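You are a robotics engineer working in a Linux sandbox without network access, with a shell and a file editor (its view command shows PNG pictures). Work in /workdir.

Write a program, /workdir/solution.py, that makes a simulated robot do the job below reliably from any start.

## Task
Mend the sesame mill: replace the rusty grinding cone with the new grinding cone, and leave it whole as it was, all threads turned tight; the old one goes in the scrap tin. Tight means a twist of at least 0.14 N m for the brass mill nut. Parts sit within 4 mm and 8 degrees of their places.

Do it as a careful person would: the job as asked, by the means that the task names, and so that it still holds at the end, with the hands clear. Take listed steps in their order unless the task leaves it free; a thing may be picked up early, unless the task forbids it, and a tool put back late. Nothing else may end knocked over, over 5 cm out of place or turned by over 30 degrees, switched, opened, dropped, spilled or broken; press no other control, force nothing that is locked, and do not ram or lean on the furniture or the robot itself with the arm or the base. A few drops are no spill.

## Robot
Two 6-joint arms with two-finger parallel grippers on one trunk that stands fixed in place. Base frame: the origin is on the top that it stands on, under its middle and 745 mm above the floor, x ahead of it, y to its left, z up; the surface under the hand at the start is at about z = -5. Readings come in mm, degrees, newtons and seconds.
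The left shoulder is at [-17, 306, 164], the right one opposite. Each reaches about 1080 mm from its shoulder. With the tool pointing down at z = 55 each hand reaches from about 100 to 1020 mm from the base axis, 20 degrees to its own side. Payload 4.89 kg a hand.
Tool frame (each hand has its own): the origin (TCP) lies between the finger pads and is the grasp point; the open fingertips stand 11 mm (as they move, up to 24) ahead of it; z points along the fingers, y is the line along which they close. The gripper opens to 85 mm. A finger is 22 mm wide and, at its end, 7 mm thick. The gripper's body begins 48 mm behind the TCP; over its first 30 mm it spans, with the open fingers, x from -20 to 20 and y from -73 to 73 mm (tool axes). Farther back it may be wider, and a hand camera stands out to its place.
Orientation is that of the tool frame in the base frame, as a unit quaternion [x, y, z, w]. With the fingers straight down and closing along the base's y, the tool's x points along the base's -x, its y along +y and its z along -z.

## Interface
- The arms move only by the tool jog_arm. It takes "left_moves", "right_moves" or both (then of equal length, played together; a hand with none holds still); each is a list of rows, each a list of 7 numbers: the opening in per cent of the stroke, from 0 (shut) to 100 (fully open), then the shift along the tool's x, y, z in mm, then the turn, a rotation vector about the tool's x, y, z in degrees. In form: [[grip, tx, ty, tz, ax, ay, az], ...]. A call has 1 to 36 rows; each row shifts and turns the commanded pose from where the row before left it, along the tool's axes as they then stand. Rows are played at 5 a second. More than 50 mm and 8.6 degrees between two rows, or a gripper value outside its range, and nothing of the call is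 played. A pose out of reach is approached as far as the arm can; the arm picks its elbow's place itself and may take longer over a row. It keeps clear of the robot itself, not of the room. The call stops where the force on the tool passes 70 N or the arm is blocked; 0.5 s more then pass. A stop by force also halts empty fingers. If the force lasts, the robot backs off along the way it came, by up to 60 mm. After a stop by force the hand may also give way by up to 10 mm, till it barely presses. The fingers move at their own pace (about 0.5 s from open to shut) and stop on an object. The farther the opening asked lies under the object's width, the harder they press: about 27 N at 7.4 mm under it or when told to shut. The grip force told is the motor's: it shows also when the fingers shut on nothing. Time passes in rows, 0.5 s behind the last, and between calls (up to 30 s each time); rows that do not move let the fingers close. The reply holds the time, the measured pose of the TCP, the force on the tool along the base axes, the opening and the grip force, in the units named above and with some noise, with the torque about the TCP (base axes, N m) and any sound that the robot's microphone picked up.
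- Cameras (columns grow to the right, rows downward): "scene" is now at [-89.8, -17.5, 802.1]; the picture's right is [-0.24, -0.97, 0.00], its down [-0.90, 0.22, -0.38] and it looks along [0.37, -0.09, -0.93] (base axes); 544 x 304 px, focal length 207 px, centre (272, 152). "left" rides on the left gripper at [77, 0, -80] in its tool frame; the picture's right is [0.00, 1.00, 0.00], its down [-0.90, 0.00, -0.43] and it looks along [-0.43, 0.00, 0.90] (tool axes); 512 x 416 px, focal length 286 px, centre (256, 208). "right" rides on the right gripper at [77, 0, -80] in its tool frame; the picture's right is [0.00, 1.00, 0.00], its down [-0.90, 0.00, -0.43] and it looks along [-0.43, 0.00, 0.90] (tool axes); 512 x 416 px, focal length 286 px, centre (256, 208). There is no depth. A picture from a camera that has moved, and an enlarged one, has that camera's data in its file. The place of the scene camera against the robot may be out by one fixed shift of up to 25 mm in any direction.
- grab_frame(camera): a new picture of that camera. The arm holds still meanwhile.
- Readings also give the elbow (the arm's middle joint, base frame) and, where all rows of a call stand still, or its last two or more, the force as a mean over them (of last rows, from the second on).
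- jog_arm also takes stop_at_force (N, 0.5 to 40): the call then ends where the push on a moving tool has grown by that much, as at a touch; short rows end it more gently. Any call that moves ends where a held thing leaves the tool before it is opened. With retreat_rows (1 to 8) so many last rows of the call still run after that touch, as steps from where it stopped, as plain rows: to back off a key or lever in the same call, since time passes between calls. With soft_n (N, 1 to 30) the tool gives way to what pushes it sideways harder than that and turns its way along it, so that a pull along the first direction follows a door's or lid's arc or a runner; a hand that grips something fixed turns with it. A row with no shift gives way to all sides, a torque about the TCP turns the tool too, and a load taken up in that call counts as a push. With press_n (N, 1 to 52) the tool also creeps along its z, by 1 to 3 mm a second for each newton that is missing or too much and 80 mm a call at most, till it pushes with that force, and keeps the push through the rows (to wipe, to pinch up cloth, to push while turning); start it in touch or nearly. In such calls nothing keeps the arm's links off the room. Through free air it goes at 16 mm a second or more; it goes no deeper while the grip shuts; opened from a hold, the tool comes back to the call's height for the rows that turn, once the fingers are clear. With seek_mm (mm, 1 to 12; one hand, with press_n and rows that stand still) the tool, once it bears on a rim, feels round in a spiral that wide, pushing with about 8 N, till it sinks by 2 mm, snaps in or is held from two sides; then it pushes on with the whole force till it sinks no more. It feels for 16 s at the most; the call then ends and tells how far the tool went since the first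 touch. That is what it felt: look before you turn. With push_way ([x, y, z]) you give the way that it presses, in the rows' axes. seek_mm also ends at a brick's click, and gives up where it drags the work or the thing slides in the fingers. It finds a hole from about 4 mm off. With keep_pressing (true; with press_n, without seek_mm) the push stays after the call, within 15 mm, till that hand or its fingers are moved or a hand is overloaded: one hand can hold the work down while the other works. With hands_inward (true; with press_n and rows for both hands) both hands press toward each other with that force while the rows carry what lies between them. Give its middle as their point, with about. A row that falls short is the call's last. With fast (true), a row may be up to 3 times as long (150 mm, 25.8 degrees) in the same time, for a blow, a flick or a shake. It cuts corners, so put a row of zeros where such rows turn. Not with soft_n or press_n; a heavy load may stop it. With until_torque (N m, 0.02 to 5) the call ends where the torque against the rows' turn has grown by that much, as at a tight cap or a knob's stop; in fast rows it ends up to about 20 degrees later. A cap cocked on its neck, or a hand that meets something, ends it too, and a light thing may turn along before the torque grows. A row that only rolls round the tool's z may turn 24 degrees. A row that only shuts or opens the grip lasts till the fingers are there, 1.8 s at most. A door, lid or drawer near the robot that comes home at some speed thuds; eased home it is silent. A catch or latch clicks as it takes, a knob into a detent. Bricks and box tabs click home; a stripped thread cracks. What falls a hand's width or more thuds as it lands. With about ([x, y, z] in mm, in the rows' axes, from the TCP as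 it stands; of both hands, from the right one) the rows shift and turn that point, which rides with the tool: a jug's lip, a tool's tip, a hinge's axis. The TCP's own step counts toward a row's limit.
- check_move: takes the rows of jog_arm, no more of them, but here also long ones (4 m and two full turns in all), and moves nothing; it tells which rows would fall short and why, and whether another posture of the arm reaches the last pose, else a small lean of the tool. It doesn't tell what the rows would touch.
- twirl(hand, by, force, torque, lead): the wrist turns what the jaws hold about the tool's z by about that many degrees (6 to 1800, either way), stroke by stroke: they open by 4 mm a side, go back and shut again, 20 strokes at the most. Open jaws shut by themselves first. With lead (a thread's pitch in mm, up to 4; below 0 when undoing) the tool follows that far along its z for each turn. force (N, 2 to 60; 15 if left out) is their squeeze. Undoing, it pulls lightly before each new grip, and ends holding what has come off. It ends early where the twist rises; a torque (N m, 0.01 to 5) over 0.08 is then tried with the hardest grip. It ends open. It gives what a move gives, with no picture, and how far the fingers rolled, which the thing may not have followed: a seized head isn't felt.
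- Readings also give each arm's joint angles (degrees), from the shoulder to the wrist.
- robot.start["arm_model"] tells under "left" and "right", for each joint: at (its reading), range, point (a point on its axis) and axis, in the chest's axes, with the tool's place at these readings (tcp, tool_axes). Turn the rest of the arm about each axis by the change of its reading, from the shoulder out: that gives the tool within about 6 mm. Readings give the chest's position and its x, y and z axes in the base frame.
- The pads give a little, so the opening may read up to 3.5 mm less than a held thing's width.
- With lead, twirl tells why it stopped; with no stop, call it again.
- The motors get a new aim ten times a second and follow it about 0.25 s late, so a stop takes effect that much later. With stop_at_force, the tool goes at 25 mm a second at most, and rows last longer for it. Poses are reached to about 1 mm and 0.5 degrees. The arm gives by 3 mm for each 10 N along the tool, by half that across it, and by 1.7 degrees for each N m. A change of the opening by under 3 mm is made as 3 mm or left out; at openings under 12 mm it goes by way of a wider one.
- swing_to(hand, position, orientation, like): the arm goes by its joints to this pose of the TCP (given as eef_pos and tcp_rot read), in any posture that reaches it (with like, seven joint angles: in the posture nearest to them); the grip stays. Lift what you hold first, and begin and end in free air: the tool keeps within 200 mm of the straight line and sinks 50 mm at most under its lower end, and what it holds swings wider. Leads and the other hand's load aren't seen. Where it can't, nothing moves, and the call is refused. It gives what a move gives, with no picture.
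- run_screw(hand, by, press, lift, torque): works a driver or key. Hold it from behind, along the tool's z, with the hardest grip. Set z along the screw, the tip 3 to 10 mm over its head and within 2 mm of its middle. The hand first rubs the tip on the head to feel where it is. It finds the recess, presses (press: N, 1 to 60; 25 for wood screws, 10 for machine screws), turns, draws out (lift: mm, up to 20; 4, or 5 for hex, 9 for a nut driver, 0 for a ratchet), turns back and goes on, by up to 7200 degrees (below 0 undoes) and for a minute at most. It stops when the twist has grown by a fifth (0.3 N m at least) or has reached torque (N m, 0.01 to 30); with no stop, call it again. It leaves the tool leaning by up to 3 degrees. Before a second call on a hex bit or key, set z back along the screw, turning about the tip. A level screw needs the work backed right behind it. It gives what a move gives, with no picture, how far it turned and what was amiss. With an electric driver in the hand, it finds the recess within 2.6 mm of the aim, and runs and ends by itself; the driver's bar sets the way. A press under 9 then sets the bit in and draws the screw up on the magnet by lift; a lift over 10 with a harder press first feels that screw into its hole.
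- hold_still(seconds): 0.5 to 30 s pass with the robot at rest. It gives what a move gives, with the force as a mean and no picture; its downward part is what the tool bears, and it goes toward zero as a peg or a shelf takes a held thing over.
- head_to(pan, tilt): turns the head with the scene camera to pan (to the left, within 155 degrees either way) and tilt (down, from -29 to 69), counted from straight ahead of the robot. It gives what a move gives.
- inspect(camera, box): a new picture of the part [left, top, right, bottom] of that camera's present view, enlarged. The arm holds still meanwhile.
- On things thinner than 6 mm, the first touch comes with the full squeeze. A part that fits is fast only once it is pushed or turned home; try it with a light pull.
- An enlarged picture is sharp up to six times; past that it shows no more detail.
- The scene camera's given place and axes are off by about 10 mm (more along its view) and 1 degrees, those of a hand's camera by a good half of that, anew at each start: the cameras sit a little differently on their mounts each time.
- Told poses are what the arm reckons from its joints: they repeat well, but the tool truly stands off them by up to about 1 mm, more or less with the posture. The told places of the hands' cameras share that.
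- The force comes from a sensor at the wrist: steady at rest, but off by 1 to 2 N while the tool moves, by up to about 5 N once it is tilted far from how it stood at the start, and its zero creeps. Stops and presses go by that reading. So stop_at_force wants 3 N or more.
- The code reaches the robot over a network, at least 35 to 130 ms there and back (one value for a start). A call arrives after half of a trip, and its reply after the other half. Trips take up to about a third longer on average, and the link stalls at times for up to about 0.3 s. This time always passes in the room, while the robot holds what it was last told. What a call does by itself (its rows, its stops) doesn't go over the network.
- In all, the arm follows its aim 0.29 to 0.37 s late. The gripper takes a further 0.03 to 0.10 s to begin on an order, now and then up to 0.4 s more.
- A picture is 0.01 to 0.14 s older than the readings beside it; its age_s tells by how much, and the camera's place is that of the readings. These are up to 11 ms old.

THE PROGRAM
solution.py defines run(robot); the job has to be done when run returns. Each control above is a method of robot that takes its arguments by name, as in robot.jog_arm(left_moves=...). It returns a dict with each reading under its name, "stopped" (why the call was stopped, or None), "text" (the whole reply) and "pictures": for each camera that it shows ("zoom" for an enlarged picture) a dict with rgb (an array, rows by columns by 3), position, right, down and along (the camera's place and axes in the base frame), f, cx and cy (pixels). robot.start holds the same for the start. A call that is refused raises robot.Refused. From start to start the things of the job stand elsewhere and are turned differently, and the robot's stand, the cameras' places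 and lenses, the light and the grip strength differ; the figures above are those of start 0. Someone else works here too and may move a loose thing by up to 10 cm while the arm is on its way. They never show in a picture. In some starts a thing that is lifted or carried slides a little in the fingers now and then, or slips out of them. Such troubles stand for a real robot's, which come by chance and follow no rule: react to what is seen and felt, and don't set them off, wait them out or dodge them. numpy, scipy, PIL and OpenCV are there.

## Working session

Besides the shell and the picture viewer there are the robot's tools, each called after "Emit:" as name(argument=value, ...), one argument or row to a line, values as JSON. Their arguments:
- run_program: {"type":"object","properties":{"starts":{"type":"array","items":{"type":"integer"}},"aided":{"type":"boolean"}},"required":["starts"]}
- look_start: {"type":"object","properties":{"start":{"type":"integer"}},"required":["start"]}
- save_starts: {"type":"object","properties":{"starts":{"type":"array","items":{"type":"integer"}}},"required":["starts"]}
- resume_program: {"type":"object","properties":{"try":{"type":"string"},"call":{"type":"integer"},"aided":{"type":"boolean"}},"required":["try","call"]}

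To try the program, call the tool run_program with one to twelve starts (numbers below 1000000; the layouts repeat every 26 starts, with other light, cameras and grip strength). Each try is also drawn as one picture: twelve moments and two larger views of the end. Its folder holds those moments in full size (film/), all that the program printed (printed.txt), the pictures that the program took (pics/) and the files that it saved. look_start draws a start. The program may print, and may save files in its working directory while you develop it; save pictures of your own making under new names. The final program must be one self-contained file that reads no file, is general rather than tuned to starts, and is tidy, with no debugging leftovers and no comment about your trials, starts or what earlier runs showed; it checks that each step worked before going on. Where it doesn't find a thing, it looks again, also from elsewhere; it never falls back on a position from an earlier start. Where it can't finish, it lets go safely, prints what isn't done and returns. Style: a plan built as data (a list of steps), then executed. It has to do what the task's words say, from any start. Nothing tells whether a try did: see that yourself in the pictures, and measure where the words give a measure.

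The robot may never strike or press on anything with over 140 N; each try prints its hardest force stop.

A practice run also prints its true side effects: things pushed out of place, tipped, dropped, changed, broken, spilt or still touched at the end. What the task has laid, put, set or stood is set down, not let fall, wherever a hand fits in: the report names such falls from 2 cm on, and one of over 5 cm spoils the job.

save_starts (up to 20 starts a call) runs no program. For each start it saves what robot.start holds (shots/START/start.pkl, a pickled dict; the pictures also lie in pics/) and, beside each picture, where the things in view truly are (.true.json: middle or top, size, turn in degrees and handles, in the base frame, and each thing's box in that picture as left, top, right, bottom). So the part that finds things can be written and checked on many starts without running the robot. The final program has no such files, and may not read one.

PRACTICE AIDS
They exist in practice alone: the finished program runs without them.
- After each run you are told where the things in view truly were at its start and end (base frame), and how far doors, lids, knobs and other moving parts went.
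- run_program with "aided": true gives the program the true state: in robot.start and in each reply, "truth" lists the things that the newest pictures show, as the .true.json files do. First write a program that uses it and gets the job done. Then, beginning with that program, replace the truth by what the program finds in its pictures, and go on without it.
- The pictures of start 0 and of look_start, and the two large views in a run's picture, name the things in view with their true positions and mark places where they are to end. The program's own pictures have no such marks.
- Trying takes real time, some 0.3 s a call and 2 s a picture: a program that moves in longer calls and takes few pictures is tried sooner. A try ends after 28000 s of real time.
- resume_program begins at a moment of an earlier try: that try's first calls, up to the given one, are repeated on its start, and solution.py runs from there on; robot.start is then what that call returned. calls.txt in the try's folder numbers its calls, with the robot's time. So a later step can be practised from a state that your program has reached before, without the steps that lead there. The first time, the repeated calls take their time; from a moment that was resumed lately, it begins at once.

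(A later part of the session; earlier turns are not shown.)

Emit:
run_program(
  starts=[271,272,273,274,275,276,277,278,279,280,281,282],
)

```text
start 271: the program ran to its end; ended at 622 s after 312 calls; force stops 0; side effects: none; picture: runs/062_start271/film.png
truly, at the start (base frame, mm): sesame mill middle [209.0, 183.0, 93.0], turned -55.0 degrees; new grinding cone middle [275.0, -48.0, 44.0], turned -98.0 degrees; mill crank middle [234.0, 147.0, 182.0], turned -55.0 degrees; brass mill nut middle [209.0, 183.0, 186.0], turned -55.0 degrees; rusty grinding cone middle [209.0, 183.0, 127.0], turned -55.0 degrees; scrap tin top [89.0, -185.0, -2.0], turned -108.0 degrees; sesame mill leaflet middle [486.0, 365.0, 126.0], turned -93.0 degrees
truly, at the end (base frame, mm): sesame mill middle [209.0, 183.0, 93.0], turned -55.0 degrees; new grinding cone middle [209.0, 183.0, 127.0], turned -55.0 degrees; mill crank middle [234.0, 147.0, 181.0], turned -55.0 degrees; brass mill nut middle [209.0, 183.0, 186.0], turned -32.0 degrees; rusty grinding cone middle [98.0, -175.0, 48.0], turned -78.0 degrees; scrap tin top [89.0, -185.0, -2.0], turned -108.0 degrees; scrap tin middle [89.0, -185.0, 9.0], turned -108.0 degrees
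Done: find the mill and the scrap tin.
Done: measure the mill.
Done: have the new cone standing ready.
Done: unscrew the nut and lay it aside.
Done: lift off the crank and lay it aside.
Done: put the rusty cone in the scrap tin.
Done: fit the new cone.
Done: fit the crank.
Done: set the nut on the spindle.
The nut is tight: 0.17 N m.
Done: turn the nut tight.
Done: see that the rusty cone is still in the scrap tin.
Done: take the hand away.

start 272: the program ran to its end; ended at 794 s after 382 calls; force stops 0; side effects: none; picture: runs/062_start272/film.png
truly, at the start (base frame, mm): sesame mill middle [178.0, 148.0, 90.0], turned -64.0 degrees; new grinding cone middle [-2.0, -108.0, 41.0], turned -102.0 degrees; mill crank middle [197.0, 108.0, 179.0], turned -64.0 degrees; brass mill nut middle [178.0, 148.0, 183.0], turned -64.0 degrees; rusty grinding cone middle [178.0, 148.0, 124.0], turned -64.0 degrees; scrap tin top [301.0, -125.0, -5.0], turned -100.0 degrees; sesame mill leaflet middle [485.0, 366.0, 124.0], turned -111.0 degrees; scrap tin middle [301.0, -125.0, 6.0], turned -100.0 degrees
truly, at the end (base frame, mm): sesame mill middle [178.0, 148.0, 90.0], turned -64.0 degrees; new grinding cone middle [178.0, 147.0, 124.0], turned -155.0 degrees; mill crank middle [197.0, 108.0, 179.0], turned -65.0 degrees; brass mill nut middle [178.0, 148.0, 183.0], turned -82.0 degrees; rusty grinding cone middle [307.0, -114.0, 45.0], turned -99.0 degrees; scrap tin top [301.0, -124.0, -5.0], turned -100.0 degrees; scrap tin middle [301.0, -124.0, 6.0], turned -100.0 degrees
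Done: find the mill and the scrap tin.
Done: measure the mill.
Done: have the new cone standing ready.
Setback: stopped in row 4 (right hand): the held thing left the tool; the commanded pose is now the measured one.
Done: unscrew the nut and lay it aside.
Done: lift off the crank and lay it aside.
Done: put the rusty cone in the scrap tin.
Done: fit the new cone.
Setback: the fingers did not close on the crank as they should.
Done: fit the crank.
Done: set the nut on the spindle.
The nut is tight: 0.17 N m.
Done: turn the nut tight.
Done: see that the rusty cone is still in the scrap tin.
Done: take the hand away.

start 273: the program ran to its end; ended at 632 s after 335 calls; force stops 0; side effects: none; picture: runs/062_start273/film.png
truly, at the start (base frame, mm): sesame mill middle [183.0, 64.0, 95.0], turned -67.0 degrees; new grinding cone middle [145.0, -153.0, 46.0], turned 37.0 degrees; mill crank middle [199.0, 24.0, 184.0], turned -67.0 degrees; brass mill nut middle [183.0, 64.0, 188.0], turned -67.0 degrees; rusty grinding cone middle [183.0, 64.0, 129.0], turned -67.0 degrees; scrap tin top [7.0, -191.0, 0.0], turned -66.0 degrees; sesame mill leaflet middle [437.0, 222.0, 129.0], turned -85.0 degrees
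truly, at the end (base frame, mm): sesame mill middle [183.0, 64.0, 95.0], turned -67.0 degrees; new grinding cone middle [183.0, 64.0, 129.0], turned 23.0 degrees; mill crank middle [201.0, 24.0, 184.0], turned -67.0 degrees; brass mill nut middle [183.0, 64.0, 188.0], turned -63.0 degrees; rusty grinding cone middle [7.0, -204.0, 50.0], turned -95.0 degrees; scrap tin top [7.0, -191.0, 0.0], turned -66.0 degrees; scrap tin middle [7.0, -191.0, 11.0], turned -66.0 degrees
Done: find the mill and the scrap tin.
Done: measure the mill.
Done: have the new cone standing ready.
Done: unscrew the nut and lay it aside.
Done: lift off the crank and lay it aside.
Done: put the rusty cone in the scrap tin.
Done: fit the new cone.
Done: fit the crank.
Done: set the nut on the spindle.
The nut is tight: 0.18 N m.
Done: turn the nut tight.
Done: see that the rusty cone is still in the scrap tin.
Done: take the hand away.

start 274: the program ran to its end; ended at 622 s after 334 calls; force stops 0; side effects: none; picture: runs/062_start274/film.png
truly, at the start (base frame, mm): sesame mill middle [244.0, 197.0, 93.0], turned -142.0 degrees; new grinding cone middle [181.0, -67.0, 44.0], turned 144.0 degrees; mill crank middle [210.0, 170.0, 181.0], turned -142.0 degrees; brass mill nut middle [244.0, 197.0, 186.0], turned -142.0 degrees; rusty grinding cone middle [244.0, 197.0, 127.0], turned -142.0 degrees; scrap tin top [19.0, -154.0, -2.0], turned -80.0 degrees; sesame mill leaflet middle [500.0, 195.0, 126.0], turned -92.0 degrees
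truly, at the end (base frame, mm): sesame mill middle [244.0, 197.0, 93.0], turned -142.0 degrees; new grinding cone middle [244.0, 197.0, 127.0], turned 129.0 degrees; mill crank middle [210.0, 169.0, 181.0], turned -142.0 degrees; brass mill nut middle [244.0, 197.0, 186.0], turned -128.0 degrees; rusty grinding cone middle [17.0, -167.0, 48.0], turned -140.0 degrees; scrap tin top [19.0, -154.0, -2.0], turned -80.0 degrees; scrap tin middle [19.0, -154.0, 9.0], turned -80.0 degrees
Done: find the mill and the scrap tin.
Done: measure the mill.
Done: have the new cone standing ready.
Done: unscrew the nut and lay it aside.
Done: lift off the crank and lay it aside.
Done: put the rusty cone in the scrap tin.
Done: fit the new cone.
Done: fit the crank.
Setback: stopped in row 7 (right hand): the held thing left the tool; the commanded pose is now the measured one.
Done: set the nut on the spindle.
The nut is tight: 0.19 N m.
Done: turn the nut tight.
Done: see that the rusty cone is still in the scrap tin.
Done: take the hand away.

start 275: the program ran to its end; ended at 629 s after 318 calls; force stops 0; side effects: none; picture: runs/062_start275/film.png
truly, at the start (base frame, mm): sesame mill middle [220.0, 219.0, 92.0], turned -74.0 degrees; new grinding cone middle [193.0, -51.0, 42.0], turned 108.0 degrees; mill crank middle [232.0, 177.0, 180.0], turned -74.0 degrees; brass mill nut middle [220.0, 219.0, 184.0], turned -74.0 degrees; rusty grinding cone middle [220.0, 219.0, 125.0], turned -74.0 degrees; scrap tin top [94.0, -205.0, -4.0], turned -73.0 degrees; sesame mill leaflet middle [510.0, 402.0, 125.0], turned -85.0 degrees
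truly, at the end (base frame, mm): sesame mill middle [220.0, 219.0, 92.0], turned -74.0 degrees; new grinding cone middle [220.0, 219.0, 125.0], turned 106.0 degrees; mill crank middle [232.0, 177.0, 180.0], turned -74.0 degrees; brass mill nut middle [220.0, 219.0, 184.0], turned -63.0 degrees; rusty grinding cone middle [95.0, -190.0, 46.0], turned -103.0 degrees; scrap tin top [94.0, -205.0, -4.0], turned -73.0 degrees; scrap tin middle [94.0, -205.0, 7.0], turned -73.0 degrees
Done: find the mill and the scrap tin.
Done: measure the mill.
Done: have the new cone standing ready.
Done: unscrew the nut and lay it aside.
Done: lift off the crank and lay it aside.
Done: put the rusty cone in the scrap tin.
Done: fit the new cone.
Done: fit the crank.
Done: set the nut on the spindle.
The nut is tight: 0.22 N m.
Done: turn the nut tight.
Done: see that the rusty cone is still in the scrap tin.
Done: take the hand away.

start 276: the program ran to its end; ended at 611 s after 329 calls; force stops 0; side effects: none; picture: runs/062_start276/film.png
truly, at the start (base frame, mm): sesame mill middle [169.0, -155.0, 98.0], turned 134.0 degrees; new grinding cone middle [189.0, 32.0, 48.0], turned 143.0 degrees; mill crank middle [139.0, -124.0, 186.0], turned 134.0 degrees; brass mill nut middle [169.0, -155.0, 190.0], turned 134.0 degrees; rusty grinding cone middle [169.0, -155.0, 132.0], turned 134.0 degrees; scrap tin top [309.0, 270.0, 2.0], turned 87.0 degrees
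truly, at the end (base frame, mm): sesame mill middle [169.0, -155.0, 98.0], turned 134.0 degrees; new grinding cone middle [169.0, -155.0, 131.0], turned 134.0 degrees; mill crank middle [139.0, -124.0, 186.0], turned 134.0 degrees; brass mill nut middle [169.0, -155.0, 190.0], turned 144.0 degrees; rusty grinding cone middle [313.0, 258.0, 52.0], turned -152.0 degrees; scrap tin top [309.0, 270.0, 2.0], turned 87.0 degrees; scrap tin middle [309.0, 270.0, 13.0], turned 87.0 degrees
Done: find the mill and the scrap tin.
Done: measure the mill.
Done: have the new cone standing ready.
Done: unscrew the nut and lay it aside.
Done: lift off the crank and lay it aside.
Done: put the rusty cone in the scrap tin.
Done: fit the new cone.
Done: fit the crank.
Done: set the nut on the spindle.
The nut is tight: 0.20 N m.
Done: turn the nut tight.
Done: see that the rusty cone is still in the scrap tin.
Done: take the hand away.

start 277: the program ran to its end; ended at 787 s after 387 calls; force stops 0; side effects: none; picture: runs/062_start277/film.png
truly, at the start (base frame, mm): sesame mill middle [162.0, 193.0, 92.0], turned -28.0 degrees; new grinding cone middle [141.0, 77.0, 42.0], turned -142.0 degrees; mill crank middle [203.0, 179.0, 180.0], turned -19.0 degrees; brass mill nut middle [162.0, 193.0, 184.0], turned -28.0 degrees; rusty grinding cone middle [163.0, 193.0, 125.0], turned -19.0 degrees; scrap tin top [150.0, -190.0, -4.0], turned -107.0 degrees; sesame mill leaflet middle [416.0, 266.0, 125.0], turned -105.0 degrees; shed crock middle [473.0, -462.0, 68.0], turned -96.0 degrees
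truly, at the end (base frame, mm): sesame mill middle [162.0, 193.0, 92.0], turned -28.0 degrees; new grinding cone middle [163.0, 193.0, 126.0], turned 152.0 degrees; mill crank middle [201.0, 173.0, 180.0], turned -28.0 degrees; brass mill nut middle [162.0, 193.0, 184.0], turned 26.0 degrees; rusty grinding cone middle [159.0, -180.0, 46.0], turned -47.0 degrees; scrap tin top [150.0, -190.0, -4.0], turned -107.0 degrees; scrap tin middle [150.0, -190.0, 7.0], turned -107.0 degrees
Done: find the mill and the scrap tin.
Done: measure the mill.
Done: have the new cone standing ready.
Done: unscrew the nut and lay it aside.
Done: lift off the crank and lay it aside.
Done: put the rusty cone in the scrap tin.
Done: fit the new cone.
Setback: the fingers did not close on the crank as they should.
Done: fit the crank.
Done: set the nut on the spindle.
The nut is tight: 0.21 N m.
Done: turn the nut tight.
Done: see that the rusty cone is still in the scrap tin.
Done: take the hand away.

start 278: the program ran to its end; ended at 630 s after 331 calls; force stops 0; side effects: none; picture: runs/062_start278/film.png
truly, at the start (base frame, mm): sesame mill middle [221.0, 100.0, 96.0], turned -42.0 degrees; new grinding cone middle [230.0, -133.0, 46.0], turned 147.0 degrees; mill crank middle [253.0, 71.0, 184.0], turned -42.0 degrees; brass mill nut middle [221.0, 100.0, 188.0], turned -42.0 degrees; rusty grinding cone middle [221.0, 100.0, 129.0], turned -42.0 degrees; scrap tin top [188.0, -275.0, 0.0], turned -79.0 degrees; sesame mill leaflet middle [539.0, 247.0, 129.0], turned -95.0 degrees
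truly, at the end (base frame, mm): sesame mill middle [221.0, 100.0, 96.0], turned -42.0 degrees; new grinding cone middle [221.0, 101.0, 130.0], turned 138.0 degrees; mill crank middle [254.0, 71.0, 184.0], turned -42.0 degrees; brass mill nut middle [221.0, 100.0, 188.0], turned -14.0 degrees; rusty grinding cone middle [193.0, -261.0, 50.0], turned -79.0 degrees; scrap tin top [188.0, -275.0, 0.0], turned -79.0 degrees; scrap tin middle [188.0, -275.0, 11.0], turned -79.0 degrees
Done: find the mill and the scrap tin.
Done: measure the mill.
Done: have the new cone standing ready.
Done: unscrew the nut and lay it aside.
Done: lift off the crank and lay it aside.
Done: put the rusty cone in the scrap tin.
Done: fit the new cone.
Done: fit the crank.
Done: set the nut on the spindle.
The nut is tight: 0.18 N m.
Done: turn the nut tight.
Done: see that the rusty cone is still in the scrap tin.
Done: take the hand away.

start 279: the program ran to its end; ended at 662 s after 324 calls; force stops 0; side effects: none; picture: runs/062_start279/film.png
truly, at the start (base frame, mm): sesame mill middle [197.0, 173.0, 98.0], turned -107.0 degrees; new grinding cone middle [367.0, -109.0, 49.0], turned 111.0 degrees; mill crank middle [185.0, 132.0, 187.0], turned -107.0 degrees; brass mill nut middle [197.0, 173.0, 191.0], turned -107.0 degrees; rusty grinding cone middle [197.0, 173.0, 132.0], turned -107.0 degrees; scrap tin top [78.0, -154.0, 3.0], turned -68.0 degrees; sesame mill leaflet middle [458.0, 269.0, 132.0], turned -73.0 degrees
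truly, at the end (base frame, mm): sesame mill middle [197.0, 173.0, 98.0], turned -107.0 degrees; new grinding cone middle [197.0, 173.0, 132.0], turned 163.0 degrees; mill crank middle [184.0, 132.0, 187.0], turned -107.0 degrees; brass mill nut middle [197.0, 173.0, 191.0], turned -123.0 degrees; rusty grinding cone middle [78.0, -167.0, 53.0], turned -128.0 degrees; scrap tin top [78.0, -154.0, 3.0], turned -68.0 degrees; scrap tin middle [78.0, -154.0, 14.0], turned -68.0 degrees
Done: find the mill and the scrap tin.
Done: measure the mill.
Done: have the new cone standing ready.
Done: unscrew the nut and lay it aside.
Done: lift off the crank and lay it aside.
Done: put the rusty cone in the scrap tin.
Setback: stopped in row 4 (right hand): the held thing left the tool; the commanded pose is now the measured one.
Done: fit the new cone.
Done: fit the crank.
Done: set the nut on the spindle.
The nut is tight: 0.20 N m.
Done: turn the nut tight.
Done: see that the rusty cone is still in the scrap tin.
Done: take the hand away.

start 280: the program ran to its end; ended at 625 s after 328 calls; force stops 0; side effects: none; picture: runs/062_start280/film.png
truly, at the start (base frame, mm): sesame mill middle [203.0, 141.0, 98.0], turned -73.0 degrees; new grinding cone middle [272.0, -17.0, 48.0], turned 125.0 degrees; mill crank middle [216.0, 99.0, 186.0], turned -73.0 degrees; brass mill nut middle [203.0, 141.0, 190.0], turned -73.0 degrees; rusty grinding cone middle [203.0, 141.0, 131.0], turned -73.0 degrees; scrap tin top [150.0, -84.0, 2.0], turned -90.0 degrees; sesame mill leaflet middle [446.0, 400.0, 131.0], turned -99.0 degrees
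truly, at the end (base frame, mm): sesame mill middle [203.0, 141.0, 98.0], turned -73.0 degrees; new grinding cone middle [203.0, 140.0, 131.0], turned 107.0 degrees; mill crank middle [216.0, 99.0, 186.0], turned -73.0 degrees; brass mill nut middle [203.0, 141.0, 190.0], turned -44.0 degrees; rusty grinding cone middle [155.0, -96.0, 52.0], turned -90.0 degrees; scrap tin top [150.0, -84.0, 2.0], turned -90.0 degrees; scrap tin middle [150.0, -84.0, 13.0], turned -90.0 degrees
Done: find the mill and the scrap tin.
Done: measure the mill.
Done: have the new cone standing ready.
Done: unscrew the nut and lay it aside.
Done: lift off the crank and lay it aside.
Done: put the rusty cone in the scrap tin.
Done: fit the new cone.
Done: fit the crank.
Done: set the nut on the spindle.
The nut is tight: 0.18 N m.
Done: turn the nut tight.
Done: see that the rusty cone is still in the scrap tin.
Done: take the hand away.

start 281: the program ran to its end; ended at 632 s after 322 calls; force stops 0; side effects: none; picture: runs/062_start281/film.png
truly, at the start (base frame, mm): sesame mill middle [184.0, 54.0, 93.0], turned -136.0 degrees; new grinding cone middle [220.0, -111.0, 44.0], turned 106.0 degrees; mill crank middle [153.0, 24.0, 182.0], turned -136.0 degrees; brass mill nut middle [184.0, 54.0, 186.0], turned -136.0 degrees; rusty grinding cone middle [184.0, 54.0, 127.0], turned -136.0 degrees; scrap tin top [85.0, -220.0, -2.0], turned -113.0 degrees; shed crock middle [557.0, -460.0, 70.0], turned -91.0 degrees; sesame mill leaflet middle [485.0, 359.0, 127.0], turned -97.0 degrees
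truly, at the end (base frame, mm): sesame mill middle [184.0, 54.0, 93.0], turned -136.0 degrees; new grinding cone middle [183.0, 55.0, 127.0], turned 134.0 degrees; mill crank middle [152.0, 24.0, 182.0], turned -136.0 degrees; brass mill nut middle [184.0, 54.0, 186.0], turned -115.0 degrees; rusty grinding cone middle [94.0, -210.0, 48.0], turned -173.0 degrees; scrap tin top [85.0, -220.0, -2.0], turned -113.0 degrees; scrap tin middle [85.0, -220.0, 9.0], turned -113.0 degrees
Done: find the mill and the scrap tin.
Done: measure the mill.
Done: have the new cone standing ready.
Done: unscrew the nut and lay it aside.
Done: lift off the crank and lay it aside.
Done: put the rusty cone in the scrap tin.
Done: fit the new cone.
Done: fit the crank.
Done: set the nut on the spindle.
The nut is tight: 0.18 N m.
Done: turn the nut tight.
Done: see that the rusty cone is still in the scrap tin.
Done: take the hand away.

start 282: the program ran to its end; ended at 661 s after 348 calls; force stops 0; side effects: none; picture: runs/062_start282/film.png
truly, at the start (base frame, mm): sesame mill middle [146.0, 156.0, 95.0], turned -72.0 degrees; new grinding cone middle [100.0, -195.0, 46.0], turned -120.0 degrees; mill crank middle [159.0, 114.0, 184.0], turned -72.0 degrees; brass mill nut middle [146.0, 156.0, 188.0], turned -72.0 degrees; rusty grinding cone middle [146.0, 155.0, 129.0], turned -72.0 degrees; scrap tin top [180.0, -67.0, 0.0], turned -25.0 degrees; sesame mill leaflet middle [391.0, 354.0, 128.0], turned -98.0 degrees
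truly, at the end (base frame, mm): sesame mill middle [146.0, 156.0, 95.0], turned -72.0 degrees; new grinding cone middle [145.0, 155.0, 129.0], turned -72.0 degrees; mill crank middle [158.0, 114.0, 184.0], turned -72.0 degrees; brass mill nut middle [146.0, 156.0, 188.0], turned -41.0 degrees; rusty grinding cone middle [192.0, -67.0, 50.0], turned -85.0 degrees; scrap tin top [180.0, -67.0, 0.0], turned -25.0 degrees; scrap tin middle [180.0, -67.0, 11.0], turned -25.0 degrees
Done: find the mill and the scrap tin.
Done: measure the mill.
Done: have the new cone standing ready.
Done: unscrew the nut and lay it aside.
Done: lift off the crank and lay it aside.
Done: put the rusty cone in the scrap tin.
Done: fit the new cone.
Done: fit the crank.
Done: set the nut on the spindle.
The nut is tight: 0.20 N m.
Done: turn the nut tight.
Done: see that the rusty cone is still in the scrap tin.
Done: take the hand away.
```

View /workdir/runs/062_start279/film.png

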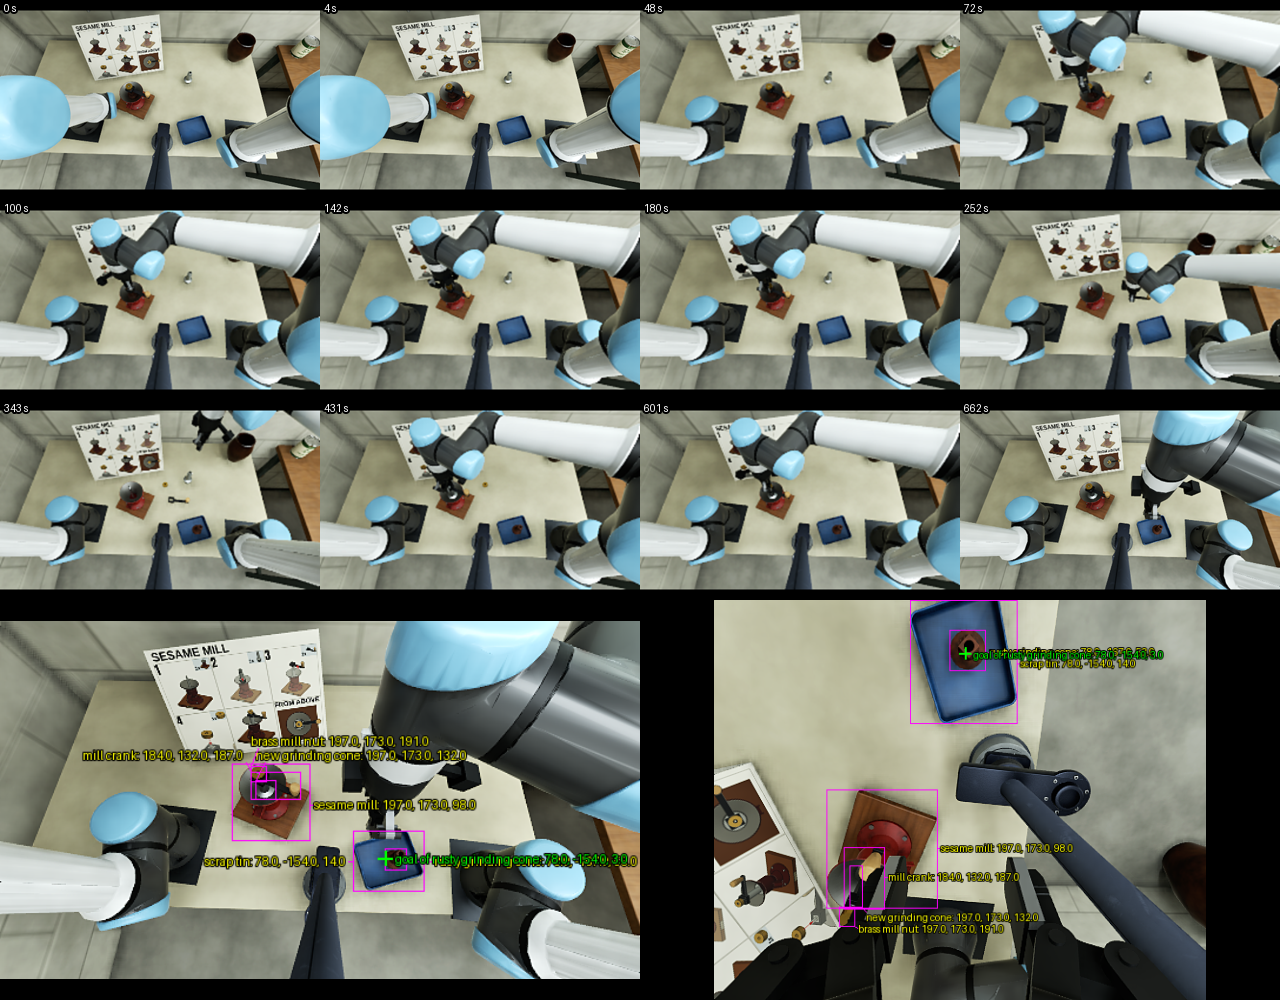

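Emit:
run_program(
  starts=[283,284,285,287,288,289,290,291,292,293,294,338],
)

```text
start 283: the program ran to its end; ended at 619 s after 322 calls; force stops 0; side effects: none; picture: runs/063_start283/film.png
truly, at the start (base frame, mm): sesame mill middle [185.0, 116.0, 92.0], turned -156.0 degrees; new grinding cone middle [204.0, -74.0, 43.0], turned -92.0 degrees; mill crank middle [145.0, 99.0, 180.0], turned -156.0 degrees; brass mill nut middle [185.0, 116.0, 185.0], turned -156.0 degrees; rusty grinding cone middle [185.0, 116.0, 126.0], turned -156.0 degrees; scrap tin top [79.0, -206.0, -3.0], turned -118.0 degrees; sesame mill leaflet middle [504.0, 324.0, 125.0], turned -103.0 degrees
truly, at the end (base frame, mm): sesame mill middle [185.0, 116.0, 92.0], turned -156.0 degrees; new grinding cone middle [185.0, 116.0, 126.0], turned -66.0 degrees; mill crank middle [145.0, 98.0, 180.0], turned -156.0 degrees; brass mill nut middle [185.0, 116.0, 185.0], turned -171.0 degrees; rusty grinding cone middle [89.0, -197.0, 47.0], turned -178.0 degrees; scrap tin top [79.0, -206.0, -3.0], turned -118.0 degrees; scrap tin middle [79.0, -206.0, 8.0], turned -118.0 degrees
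Done: find the mill and the scrap tin.
Done: measure the mill.
Done: have the new cone standing ready.
Done: unscrew the nut and lay it aside.
Done: lift off the crank and lay it aside.
Done: put the rusty cone in the scrap tin.
Done: fit the new cone.
Done: fit the crank.
Done: set the nut on the spindle.
The nut is tight: 0.20 N m.
Done: turn the nut tight.
Done: see that the rusty cone is still in the scrap tin.
Done: take the hand away.

start 284: the program ran to its end; ended at 755 s after 358 calls; force stops 0; side effects: none; picture: runs/063_start284/film.png
truly, at the start (base frame, mm): sesame mill middle [200.0, 24.0, 93.0], turned -99.0 degrees; new grinding cone middle [353.0, -165.0, 44.0], turned 79.0 degrees; mill crank middle [193.0, -19.0, 182.0], turned -99.0 degrees; brass mill nut middle [200.0, 24.0, 186.0], turned -99.0 degrees; rusty grinding cone middle [200.0, 24.0, 127.0], turned -99.0 degrees; scrap tin top [54.0, -221.0, -2.0], turned -80.0 degrees; shed crock middle [572.0, -458.0, 70.0], turned -87.0 degrees
truly, at the end (base frame, mm): sesame mill middle [200.0, 25.0, 93.0], turned -99.0 degrees; new grinding cone middle [199.0, 24.0, 127.0], turned 82.0 degrees; mill crank middle [193.0, -19.0, 182.0], turned -98.0 degrees; brass mill nut middle [200.0, 25.0, 186.0], turned -67.0 degrees; rusty grinding cone middle [61.0, -232.0, 48.0], turned -141.0 degrees; scrap tin top [54.0, -221.0, -2.0], turned -80.0 degrees; scrap tin middle [54.0, -221.0, 9.0], turned -80.0 degrees
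Done: find the mill and the scrap tin.
Done: measure the mill.
Done: have the new cone standing ready.
Done: unscrew the nut and lay it aside.
Done: lift off the crank and lay it aside.
Done: put the rusty cone in the scrap tin.
Done: fit the new cone.
Done: fit the crank.
Done: set the nut on the spindle.
The nut is tight: 0.20 N m.
Done: turn the nut tight.
Done: see that the rusty cone is still in the scrap tin.
Done: take the hand away.

start 285: the program ran to its end; ended at 612 s after 326 calls; force stops 0; side effects: none; picture: runs/063_start285/film.png
truly, at the start (base frame, mm): sesame mill middle [176.0, 100.0, 90.0], turned -154.0 degrees; new grinding cone middle [313.0, -91.0, 41.0], turned -122.0 degrees; mill crank middle [137.0, 81.0, 179.0], turned -154.0 degrees; brass mill nut middle [176.0, 100.0, 183.0], turned -154.0 degrees; rusty grinding cone middle [176.0, 100.0, 124.0], turned -154.0 degrees; scrap tin top [163.0, -219.0, -5.0], turned -86.0 degrees; sesame mill leaflet middle [504.0, 274.0, 124.0], turned -91.0 degrees
truly, at the end (base frame, mm): sesame mill middle [177.0, 100.0, 90.0], turned -154.0 degrees; new grinding cone middle [176.0, 100.0, 124.0], turned -153.0 degrees; mill crank middle [138.0, 80.0, 179.0], turned -153.0 degrees; brass mill nut middle [177.0, 100.0, 183.0], turned -165.0 degrees; rusty grinding cone middle [167.0, -207.0, 45.0], turned -177.0 degrees; scrap tin top [163.0, -219.0, -5.0], turned -86.0 degrees; scrap tin middle [163.0, -219.0, 6.0], turned -86.0 degrees
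Done: find the mill and the scrap tin.
Done: measure the mill.
Done: have the new cone standing ready.
Done: unscrew the nut and lay it aside.
Done: lift off the crank and lay it aside.
Done: put the rusty cone in the scrap tin.
Done: fit the new cone.
Done: fit the crank.
Done: set the nut on the spindle.
The nut is tight: 0.17 N m.
Done: turn the nut tight.
Done: see that the rusty cone is still in the scrap tin.
Done: take the hand away.

start 287: the program ran to its end; ended at 643 s after 327 calls; force stops 0; side effects: none; picture: runs/063_start287/film.png
truly, at the start (base frame, mm): sesame mill middle [243.0, 110.0, 97.0], turned -32.0 degrees; new grinding cone middle [273.0, -101.0, 48.0], turned 35.0 degrees; mill crank middle [280.0, 87.0, 186.0], turned -32.0 degrees; brass mill nut middle [243.0, 110.0, 190.0], turned -32.0 degrees; rusty grinding cone middle [244.0, 110.0, 131.0], turned -32.0 degrees; scrap tin top [25.0, -173.0, 2.0], turned -93.0 degrees; sesame mill leaflet middle [486.0, 325.0, 131.0], turned -93.0 degrees; shed crock middle [558.0, -421.0, 74.0], turned -88.0 degrees
truly, at the end (base frame, mm): sesame mill middle [243.0, 110.0, 97.0], turned -32.0 degrees; new grinding cone middle [244.0, 110.0, 131.0], turned 57.0 degrees; mill crank middle [280.0, 86.0, 186.0], turned -33.0 degrees; brass mill nut middle [243.0, 110.0, 190.0], turned 1.0 degrees; rusty grinding cone middle [31.0, -186.0, 52.0], turned -32.0 degrees; scrap tin top [25.0, -173.0, 2.0], turned -93.0 degrees; scrap tin middle [25.0, -173.0, 13.0], turned -93.0 degrees
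Done: find the mill and the scrap tin.
Done: measure the mill.
Done: have the new cone standing ready.
Done: unscrew the nut and lay it aside.
Done: lift off the crank and lay it aside.
Done: put the rusty cone in the scrap tin.
Done: fit the new cone.
Done: fit the crank.
Done: set the nut on the spindle.
The nut is tight: 0.19 N m.
Done: turn the nut tight.
Done: see that the rusty cone is still in the scrap tin.
Done: take the hand away.

start 288: the program ran to its end; ended at 671 s after 342 calls; force stops 0; side effects: none; picture: runs/063_start288/film.png
truly, at the start (base frame, mm): sesame mill middle [159.0, 80.0, 93.0], turned -110.0 degrees; new grinding cone middle [292.0, -113.0, 43.0], turned 59.0 degrees; mill crank middle [144.0, 39.0, 181.0], turned -110.0 degrees; brass mill nut middle [159.0, 80.0, 185.0], turned -110.0 degrees; rusty grinding cone middle [159.0, 80.0, 126.0], turned -110.0 degrees; scrap tin top [73.0, -162.0, -3.0], turned -119.0 degrees; sesame mill leaflet middle [480.0, 145.0, 126.0], turned -94.0 degrees
truly, at the end (base frame, mm): sesame mill middle [159.0, 80.0, 93.0], turned -110.0 degrees; new grinding cone middle [159.0, 80.0, 126.0], turned 70.0 degrees; mill crank middle [145.0, 39.0, 181.0], turned -110.0 degrees; brass mill nut middle [159.0, 80.0, 185.0], turned -107.0 degrees; rusty grinding cone middle [70.0, -174.0, 47.0], turned -149.0 degrees; scrap tin top [73.0, -162.0, -3.0], turned -119.0 degrees; scrap tin middle [73.0, -162.0, 8.0], turned -119.0 degrees
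Done: find the mill and the scrap tin.
Done: measure the mill.
Done: have the new cone standing ready.
Done: unscrew the nut and lay it aside.
Done: lift off the crank and lay it aside.
Done: put the rusty cone in the scrap tin.
Done: fit the new cone.
Setback: the fingers did not close on the crank as they should.
Done: fit the crank.
Done: set the nut on the spindle.
The nut is tight: 0.20 N m.
Done: turn the nut tight.
Done: see that the rusty cone is still in the scrap tin.
Done: take the hand away.

start 289: the program ran to its end; ended at 664 s after 351 calls; force stops 0; side effects: none; picture: runs/063_start289/film.png
truly, at the start (base frame, mm): sesame mill middle [180.0, -116.0, 93.0], turned 131.0 degrees; new grinding cone middle [158.0, 108.0, 43.0], turned -138.0 degrees; mill crank middle [152.0, -83.0, 181.0], turned 131.0 degrees; brass mill nut middle [180.0, -116.0, 185.0], turned 131.0 degrees; rusty grinding cone middle [180.0, -116.0, 126.0], turned 131.0 degrees; scrap tin top [234.0, 286.0, -3.0], turned 78.0 degrees
truly, at the end (base frame, mm): sesame mill middle [180.0, -116.0, 93.0], turned 131.0 degrees; new grinding cone middle [180.0, -116.0, 126.0], turned -139.0 degrees; mill crank middle [151.0, -83.0, 181.0], turned 131.0 degrees; brass mill nut middle [180.0, -116.0, 185.0], turned 163.0 degrees; rusty grinding cone middle [236.0, 272.0, 47.0], turned -132.0 degrees; scrap tin top [234.0, 286.0, -3.0], turned 78.0 degrees; scrap tin middle [234.0, 286.0, 8.0], turned 78.0 degrees
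Done: find the mill and the scrap tin.
Done: measure the mill.
Done: have the new cone standing ready.
Done: unscrew the nut and lay it aside.
Done: lift off the crank and lay it aside.
Done: put the rusty cone in the scrap tin.
Done: fit the new cone.
Done: fit the crank.
Done: set the nut on the spindle.
The nut is tight: 0.19 N m.
Done: turn the nut tight.
Done: see that the rusty cone is still in the scrap tin.
Done: take the hand away.

start 290: the program ran to its end; ended at 608 s after 328 calls; force stops 0; side effects: none; picture: runs/063_start290/film.png
truly, at the start (base frame, mm): sesame mill middle [278.0, 78.0, 98.0], turned -74.0 degrees; new grinding cone middle [272.0, -105.0, 48.0], turned -3.0 degrees; mill crank middle [290.0, 36.0, 186.0], turned -74.0 degrees; brass mill nut middle [278.0, 78.0, 190.0], turned -74.0 degrees; rusty grinding cone middle [278.0, 78.0, 131.0], turned -74.0 degrees; scrap tin top [61.0, -162.0, 2.0], turned -103.0 degrees; sesame mill leaflet middle [485.0, 443.0, 131.0], turned -78.0 degrees
truly, at the end (base frame, mm): sesame mill middle [278.0, 78.0, 98.0], turned -74.0 degrees; new grinding cone middle [278.0, 78.0, 131.0], turned 16.0 degrees; mill crank middle [290.0, 36.0, 186.0], turned -74.0 degrees; brass mill nut middle [278.0, 78.0, 190.0], turned -49.0 degrees; rusty grinding cone middle [64.0, -174.0, 52.0], turned -133.0 degrees; scrap tin top [61.0, -162.0, 2.0], turned -103.0 degrees; scrap tin middle [61.0, -162.0, 13.0], turned -103.0 degrees
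Done: find the mill and the scrap tin.
Done: measure the mill.
Done: have the new cone standing ready.
Done: unscrew the nut and lay it aside.
Done: lift off the crank and lay it aside.
Done: put the rusty cone in the scrap tin.
Done: fit the new cone.
Done: fit the crank.
Done: set the nut on the spindle.
The nut is tight: 0.20 N m.
Done: turn the nut tight.
Done: see that the rusty cone is still in the scrap tin.
Done: take the hand away.

start 291: the program ran to its end; ended at 794 s after 367 calls; force stops 0; side effects: none; picture: runs/063_start291/film.png
truly, at the start (base frame, mm): sesame mill middle [206.0, 41.0, 97.0], turned -72.0 degrees; new grinding cone middle [351.0, -100.0, 47.0], turned -176.0 degrees; mill crank middle [220.0, 0.0, 185.0], turned -72.0 degrees; brass mill nut middle [206.0, 41.0, 189.0], turned -72.0 degrees; rusty grinding cone middle [206.0, 41.0, 131.0], turned -72.0 degrees; scrap tin top [132.0, -185.0, 1.0], turned -102.0 degrees; sesame mill leaflet middle [450.0, 271.0, 130.0], turned -94.0 degrees
truly, at the end (base frame, mm): sesame mill middle [206.0, 41.0, 97.0], turned -72.0 degrees; new grinding cone middle [207.0, 41.0, 131.0], turned -161.0 degrees; mill crank middle [221.0, 0.0, 185.0], turned -71.0 degrees; brass mill nut middle [206.0, 41.0, 189.0], turned -59.0 degrees; rusty grinding cone middle [125.0, -196.0, 51.0], turned -102.0 degrees; scrap tin top [132.0, -185.0, 1.0], turned -102.0 degrees; scrap tin middle [132.0, -185.0, 12.0], turned -102.0 degrees
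Done: find the mill and the scrap tin.
Done: measure the mill.
Done: have the new cone standing ready.
Done: unscrew the nut and lay it aside.
Done: lift off the crank and lay it aside.
Done: put the rusty cone in the scrap tin.
Done: fit the new cone.
Done: fit the crank.
Done: set the nut on the spindle.
The nut is tight: 0.18 N m.
Done: turn the nut tight.
Done: see that the rusty cone is still in the scrap tin.
Done: take the hand away.

start 292: the program ran to its end; ended at 636 s after 320 calls; force stops 0; side effects: none; picture: runs/063_start292/film.png
truly, at the start (base frame, mm): sesame mill middle [187.0, 80.0, 92.0], turned -163.0 degrees; new grinding cone middle [309.0, -111.0, 43.0], turned 102.0 degrees; mill crank middle [145.0, 67.0, 181.0], turned -163.0 degrees; brass mill nut middle [187.0, 80.0, 185.0], turned -163.0 degrees; rusty grinding cone middle [187.0, 80.0, 126.0], turned -163.0 degrees; scrap tin top [120.0, -186.0, -3.0], turned -53.0 degrees; sesame mill leaflet middle [454.0, 200.0, 125.0], turned -104.0 degrees
truly, at the end (base frame, mm): sesame mill middle [187.0, 80.0, 92.0], turned -163.0 degrees; new grinding cone middle [187.0, 80.0, 126.0], turned 107.0 degrees; mill crank middle [145.0, 67.0, 181.0], turned -162.0 degrees; brass mill nut middle [187.0, 80.0, 185.0], turned -150.0 degrees; rusty grinding cone middle [130.0, -192.0, 47.0], turned -173.0 degrees; scrap tin top [120.0, -186.0, -3.0], turned -53.0 degrees; scrap tin middle [120.0, -186.0, 8.0], turned -53.0 degrees
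Done: find the mill and the scrap tin.
Done: measure the mill.
Done: have the new cone standing ready.
Done: unscrew the nut and lay it aside.
Done: lift off the crank and lay it aside.
Done: put the rusty cone in the scrap tin.
Done: fit the new cone.
Done: fit the crank.
Done: set the nut on the spindle.
The nut is tight: 0.17 N m.
Done: turn the nut tight.
Done: see that the rusty cone is still in the scrap tin.
Done: take the hand away.

start 293: the program ran to its end; ended at 620 s after 322 calls; force stops 0; side effects: none; picture: runs/063_start293/film.png
truly, at the start (base frame, mm): sesame mill middle [206.0, 224.0, 91.0], turned -145.0 degrees; new grinding cone middle [191.0, -120.0, 41.0], turned 10.0 degrees; mill crank middle [171.0, 198.0, 179.0], turned -145.0 degrees; brass mill nut middle [206.0, 224.0, 183.0], turned -145.0 degrees; rusty grinding cone middle [206.0, 224.0, 124.0], turned -145.0 degrees; scrap tin top [48.0, -158.0, -5.0], turned -64.0 degrees; sesame mill leaflet middle [444.0, 242.0, 124.0], turned -95.0 degrees
truly, at the end (base frame, mm): sesame mill middle [206.0, 224.0, 91.0], turned -145.0 degrees; new grinding cone middle [206.0, 224.0, 124.0], turned 33.0 degrees; mill crank middle [170.0, 200.0, 179.0], turned -147.0 degrees; brass mill nut middle [206.0, 224.0, 183.0], turned -141.0 degrees; rusty grinding cone middle [57.0, -164.0, 45.0], turned 177.0 degrees; scrap tin top [48.0, -158.0, -5.0], turned -64.0 degrees; scrap tin middle [48.0, -158.0, 6.0], turned -64.0 degrees
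Done: find the mill and the scrap tin.
Done: measure the mill.
Done: have the new cone standing ready.
Done: unscrew the nut and lay it aside.
Done: lift off the crank and lay it aside.
Done: put the rusty cone in the scrap tin.
Done: fit the new cone.
Done: fit the crank.
Done: set the nut on the spindle.
The nut is tight: 0.16 N m.
Done: turn the nut tight.
Done: see that the rusty cone is still in the scrap tin.
Done: take the hand away.

start 294: the program ran to its end; ended at 804 s after 392 calls; force stops 0; side effects: none; picture: runs/063_start294/film.png
truly, at the start (base frame, mm): sesame mill middle [211.0, 135.0, 91.0], turned -117.0 degrees; new grinding cone middle [307.0, -50.0, 42.0], turned 75.0 degrees; mill crank middle [191.0, 96.0, 180.0], turned -117.0 degrees; brass mill nut middle [211.0, 135.0, 184.0], turned -117.0 degrees; rusty grinding cone middle [211.0, 135.0, 125.0], turned -117.0 degrees; scrap tin top [209.0, -226.0, -4.0], turned -80.0 degrees; sesame mill leaflet middle [547.0, 276.0, 125.0], turned -90.0 degrees
truly, at the end (base frame, mm): sesame mill middle [211.0, 135.0, 91.0], turned -117.0 degrees; new grinding cone middle [212.0, 135.0, 125.0], turned 153.0 degrees; mill crank middle [192.0, 96.0, 180.0], turned -117.0 degrees; brass mill nut middle [211.0, 135.0, 184.0], turned -75.0 degrees; rusty grinding cone middle [211.0, -214.0, 46.0], turned -140.0 degrees; scrap tin top [209.0, -227.0, -4.0], turned -80.0 degrees; scrap tin middle [209.0, -227.0, 7.0], turned -80.0 degrees
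Done: find the mill and the scrap tin.
Done: measure the mill.
Done: have the new cone standing ready.
Done: unscrew the nut and lay it aside.
Done: lift off the crank and lay it aside.
Done: put the rusty cone in the scrap tin.
Setback: stopped in row 4 (left hand): the held thing left the tool; the commanded pose is now the measured one.
Done: fit the new cone.
Done: fit the crank.
Done: set the nut on the spindle.
The nut is tight: 0.18 N m.
Done: turn the nut tight.
Done: see that the rusty cone is still in the scrap tin.
Done: take the hand away.

start 338: the program ran to its end; ended at 668 s after 342 calls; force stops 0; side effects: none; picture: runs/063_start338/film.png
truly, at the start (base frame, mm): sesame mill middle [238.0, -258.0, 93.0], turned 89.0 degrees; new grinding cone middle [17.0, -183.0, 44.0], turned -70.0 degrees; mill crank middle [240.0, -215.0, 182.0], turned 89.0 degrees; brass mill nut middle [238.0, -258.0, 186.0], turned 89.0 degrees; rusty grinding cone middle [238.0, -258.0, 127.0], turned 89.0 degrees; scrap tin top [290.0, 25.0, -2.0], turned 53.0 degrees; scrap tin middle [290.0, 25.0, 9.0], turned 53.0 degrees
truly, at the end (base frame, mm): sesame mill middle [238.0, -258.0, 93.0], turned 89.0 degrees; new grinding cone middle [238.0, -259.0, 127.0], turned -91.0 degrees; mill crank middle [238.0, -215.0, 181.0], turned 89.0 degrees; brass mill nut middle [238.0, -258.0, 186.0], turned 84.0 degrees; rusty grinding cone middle [300.0, 33.0, 48.0], turned 114.0 degrees; scrap tin top [290.0, 25.0, -2.0], turned 53.0 degrees; scrap tin middle [290.0, 25.0, 9.0], turned 53.0 degrees
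Done: find the mill and the scrap tin.
Done: measure the mill.
Done: have the new cone standing ready.
Done: unscrew the nut and lay it aside.
Done: lift off the crank and lay it aside.
Done: put the rusty cone in the scrap tin.
Done: fit the new cone.
Done: fit the crank.
Done: set the nut on the spindle.
The nut is tight: 0.18 N m.
Done: turn the nut tight.
Done: see that the rusty cone is still in the scrap tin.
Done: take the hand away.
```

```bash
cd /workdir && md5sum solution.py runs/063_start338/solution.py; grep -c "development only\|truth\|pickle" solution.py; cat runs/06[23]_start*/printed.txt | grep "Setback\|tight:\|Not done" | sed -E 's/stopped in row [0-9]+ \([a-z]+ hand\): //' | cut -c1-70 | sort | uniq -c
```

```text
dc0ecf8b6b842f1bc6f1c666874d23bc  solution.py
dc0ecf8b6b842f1bc6f1c666874d23bc  runs/063_start338/solution.py
0
      3 Setback: the fingers did not close on the crank as they should.
      4 Setback: the held thing left the tool; the commanded pose is now the m
      1 The nut is tight: 0.16 N m.
      4 The nut is tight: 0.17 N m.
      7 The nut is tight: 0.18 N m.
      3 The nut is tight: 0.19 N m.
      7 The nut is tight: 0.20 N m.
      1 The nut is tight: 0.21 N m.
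      1 The nut is tight: 0.22 N m.
```

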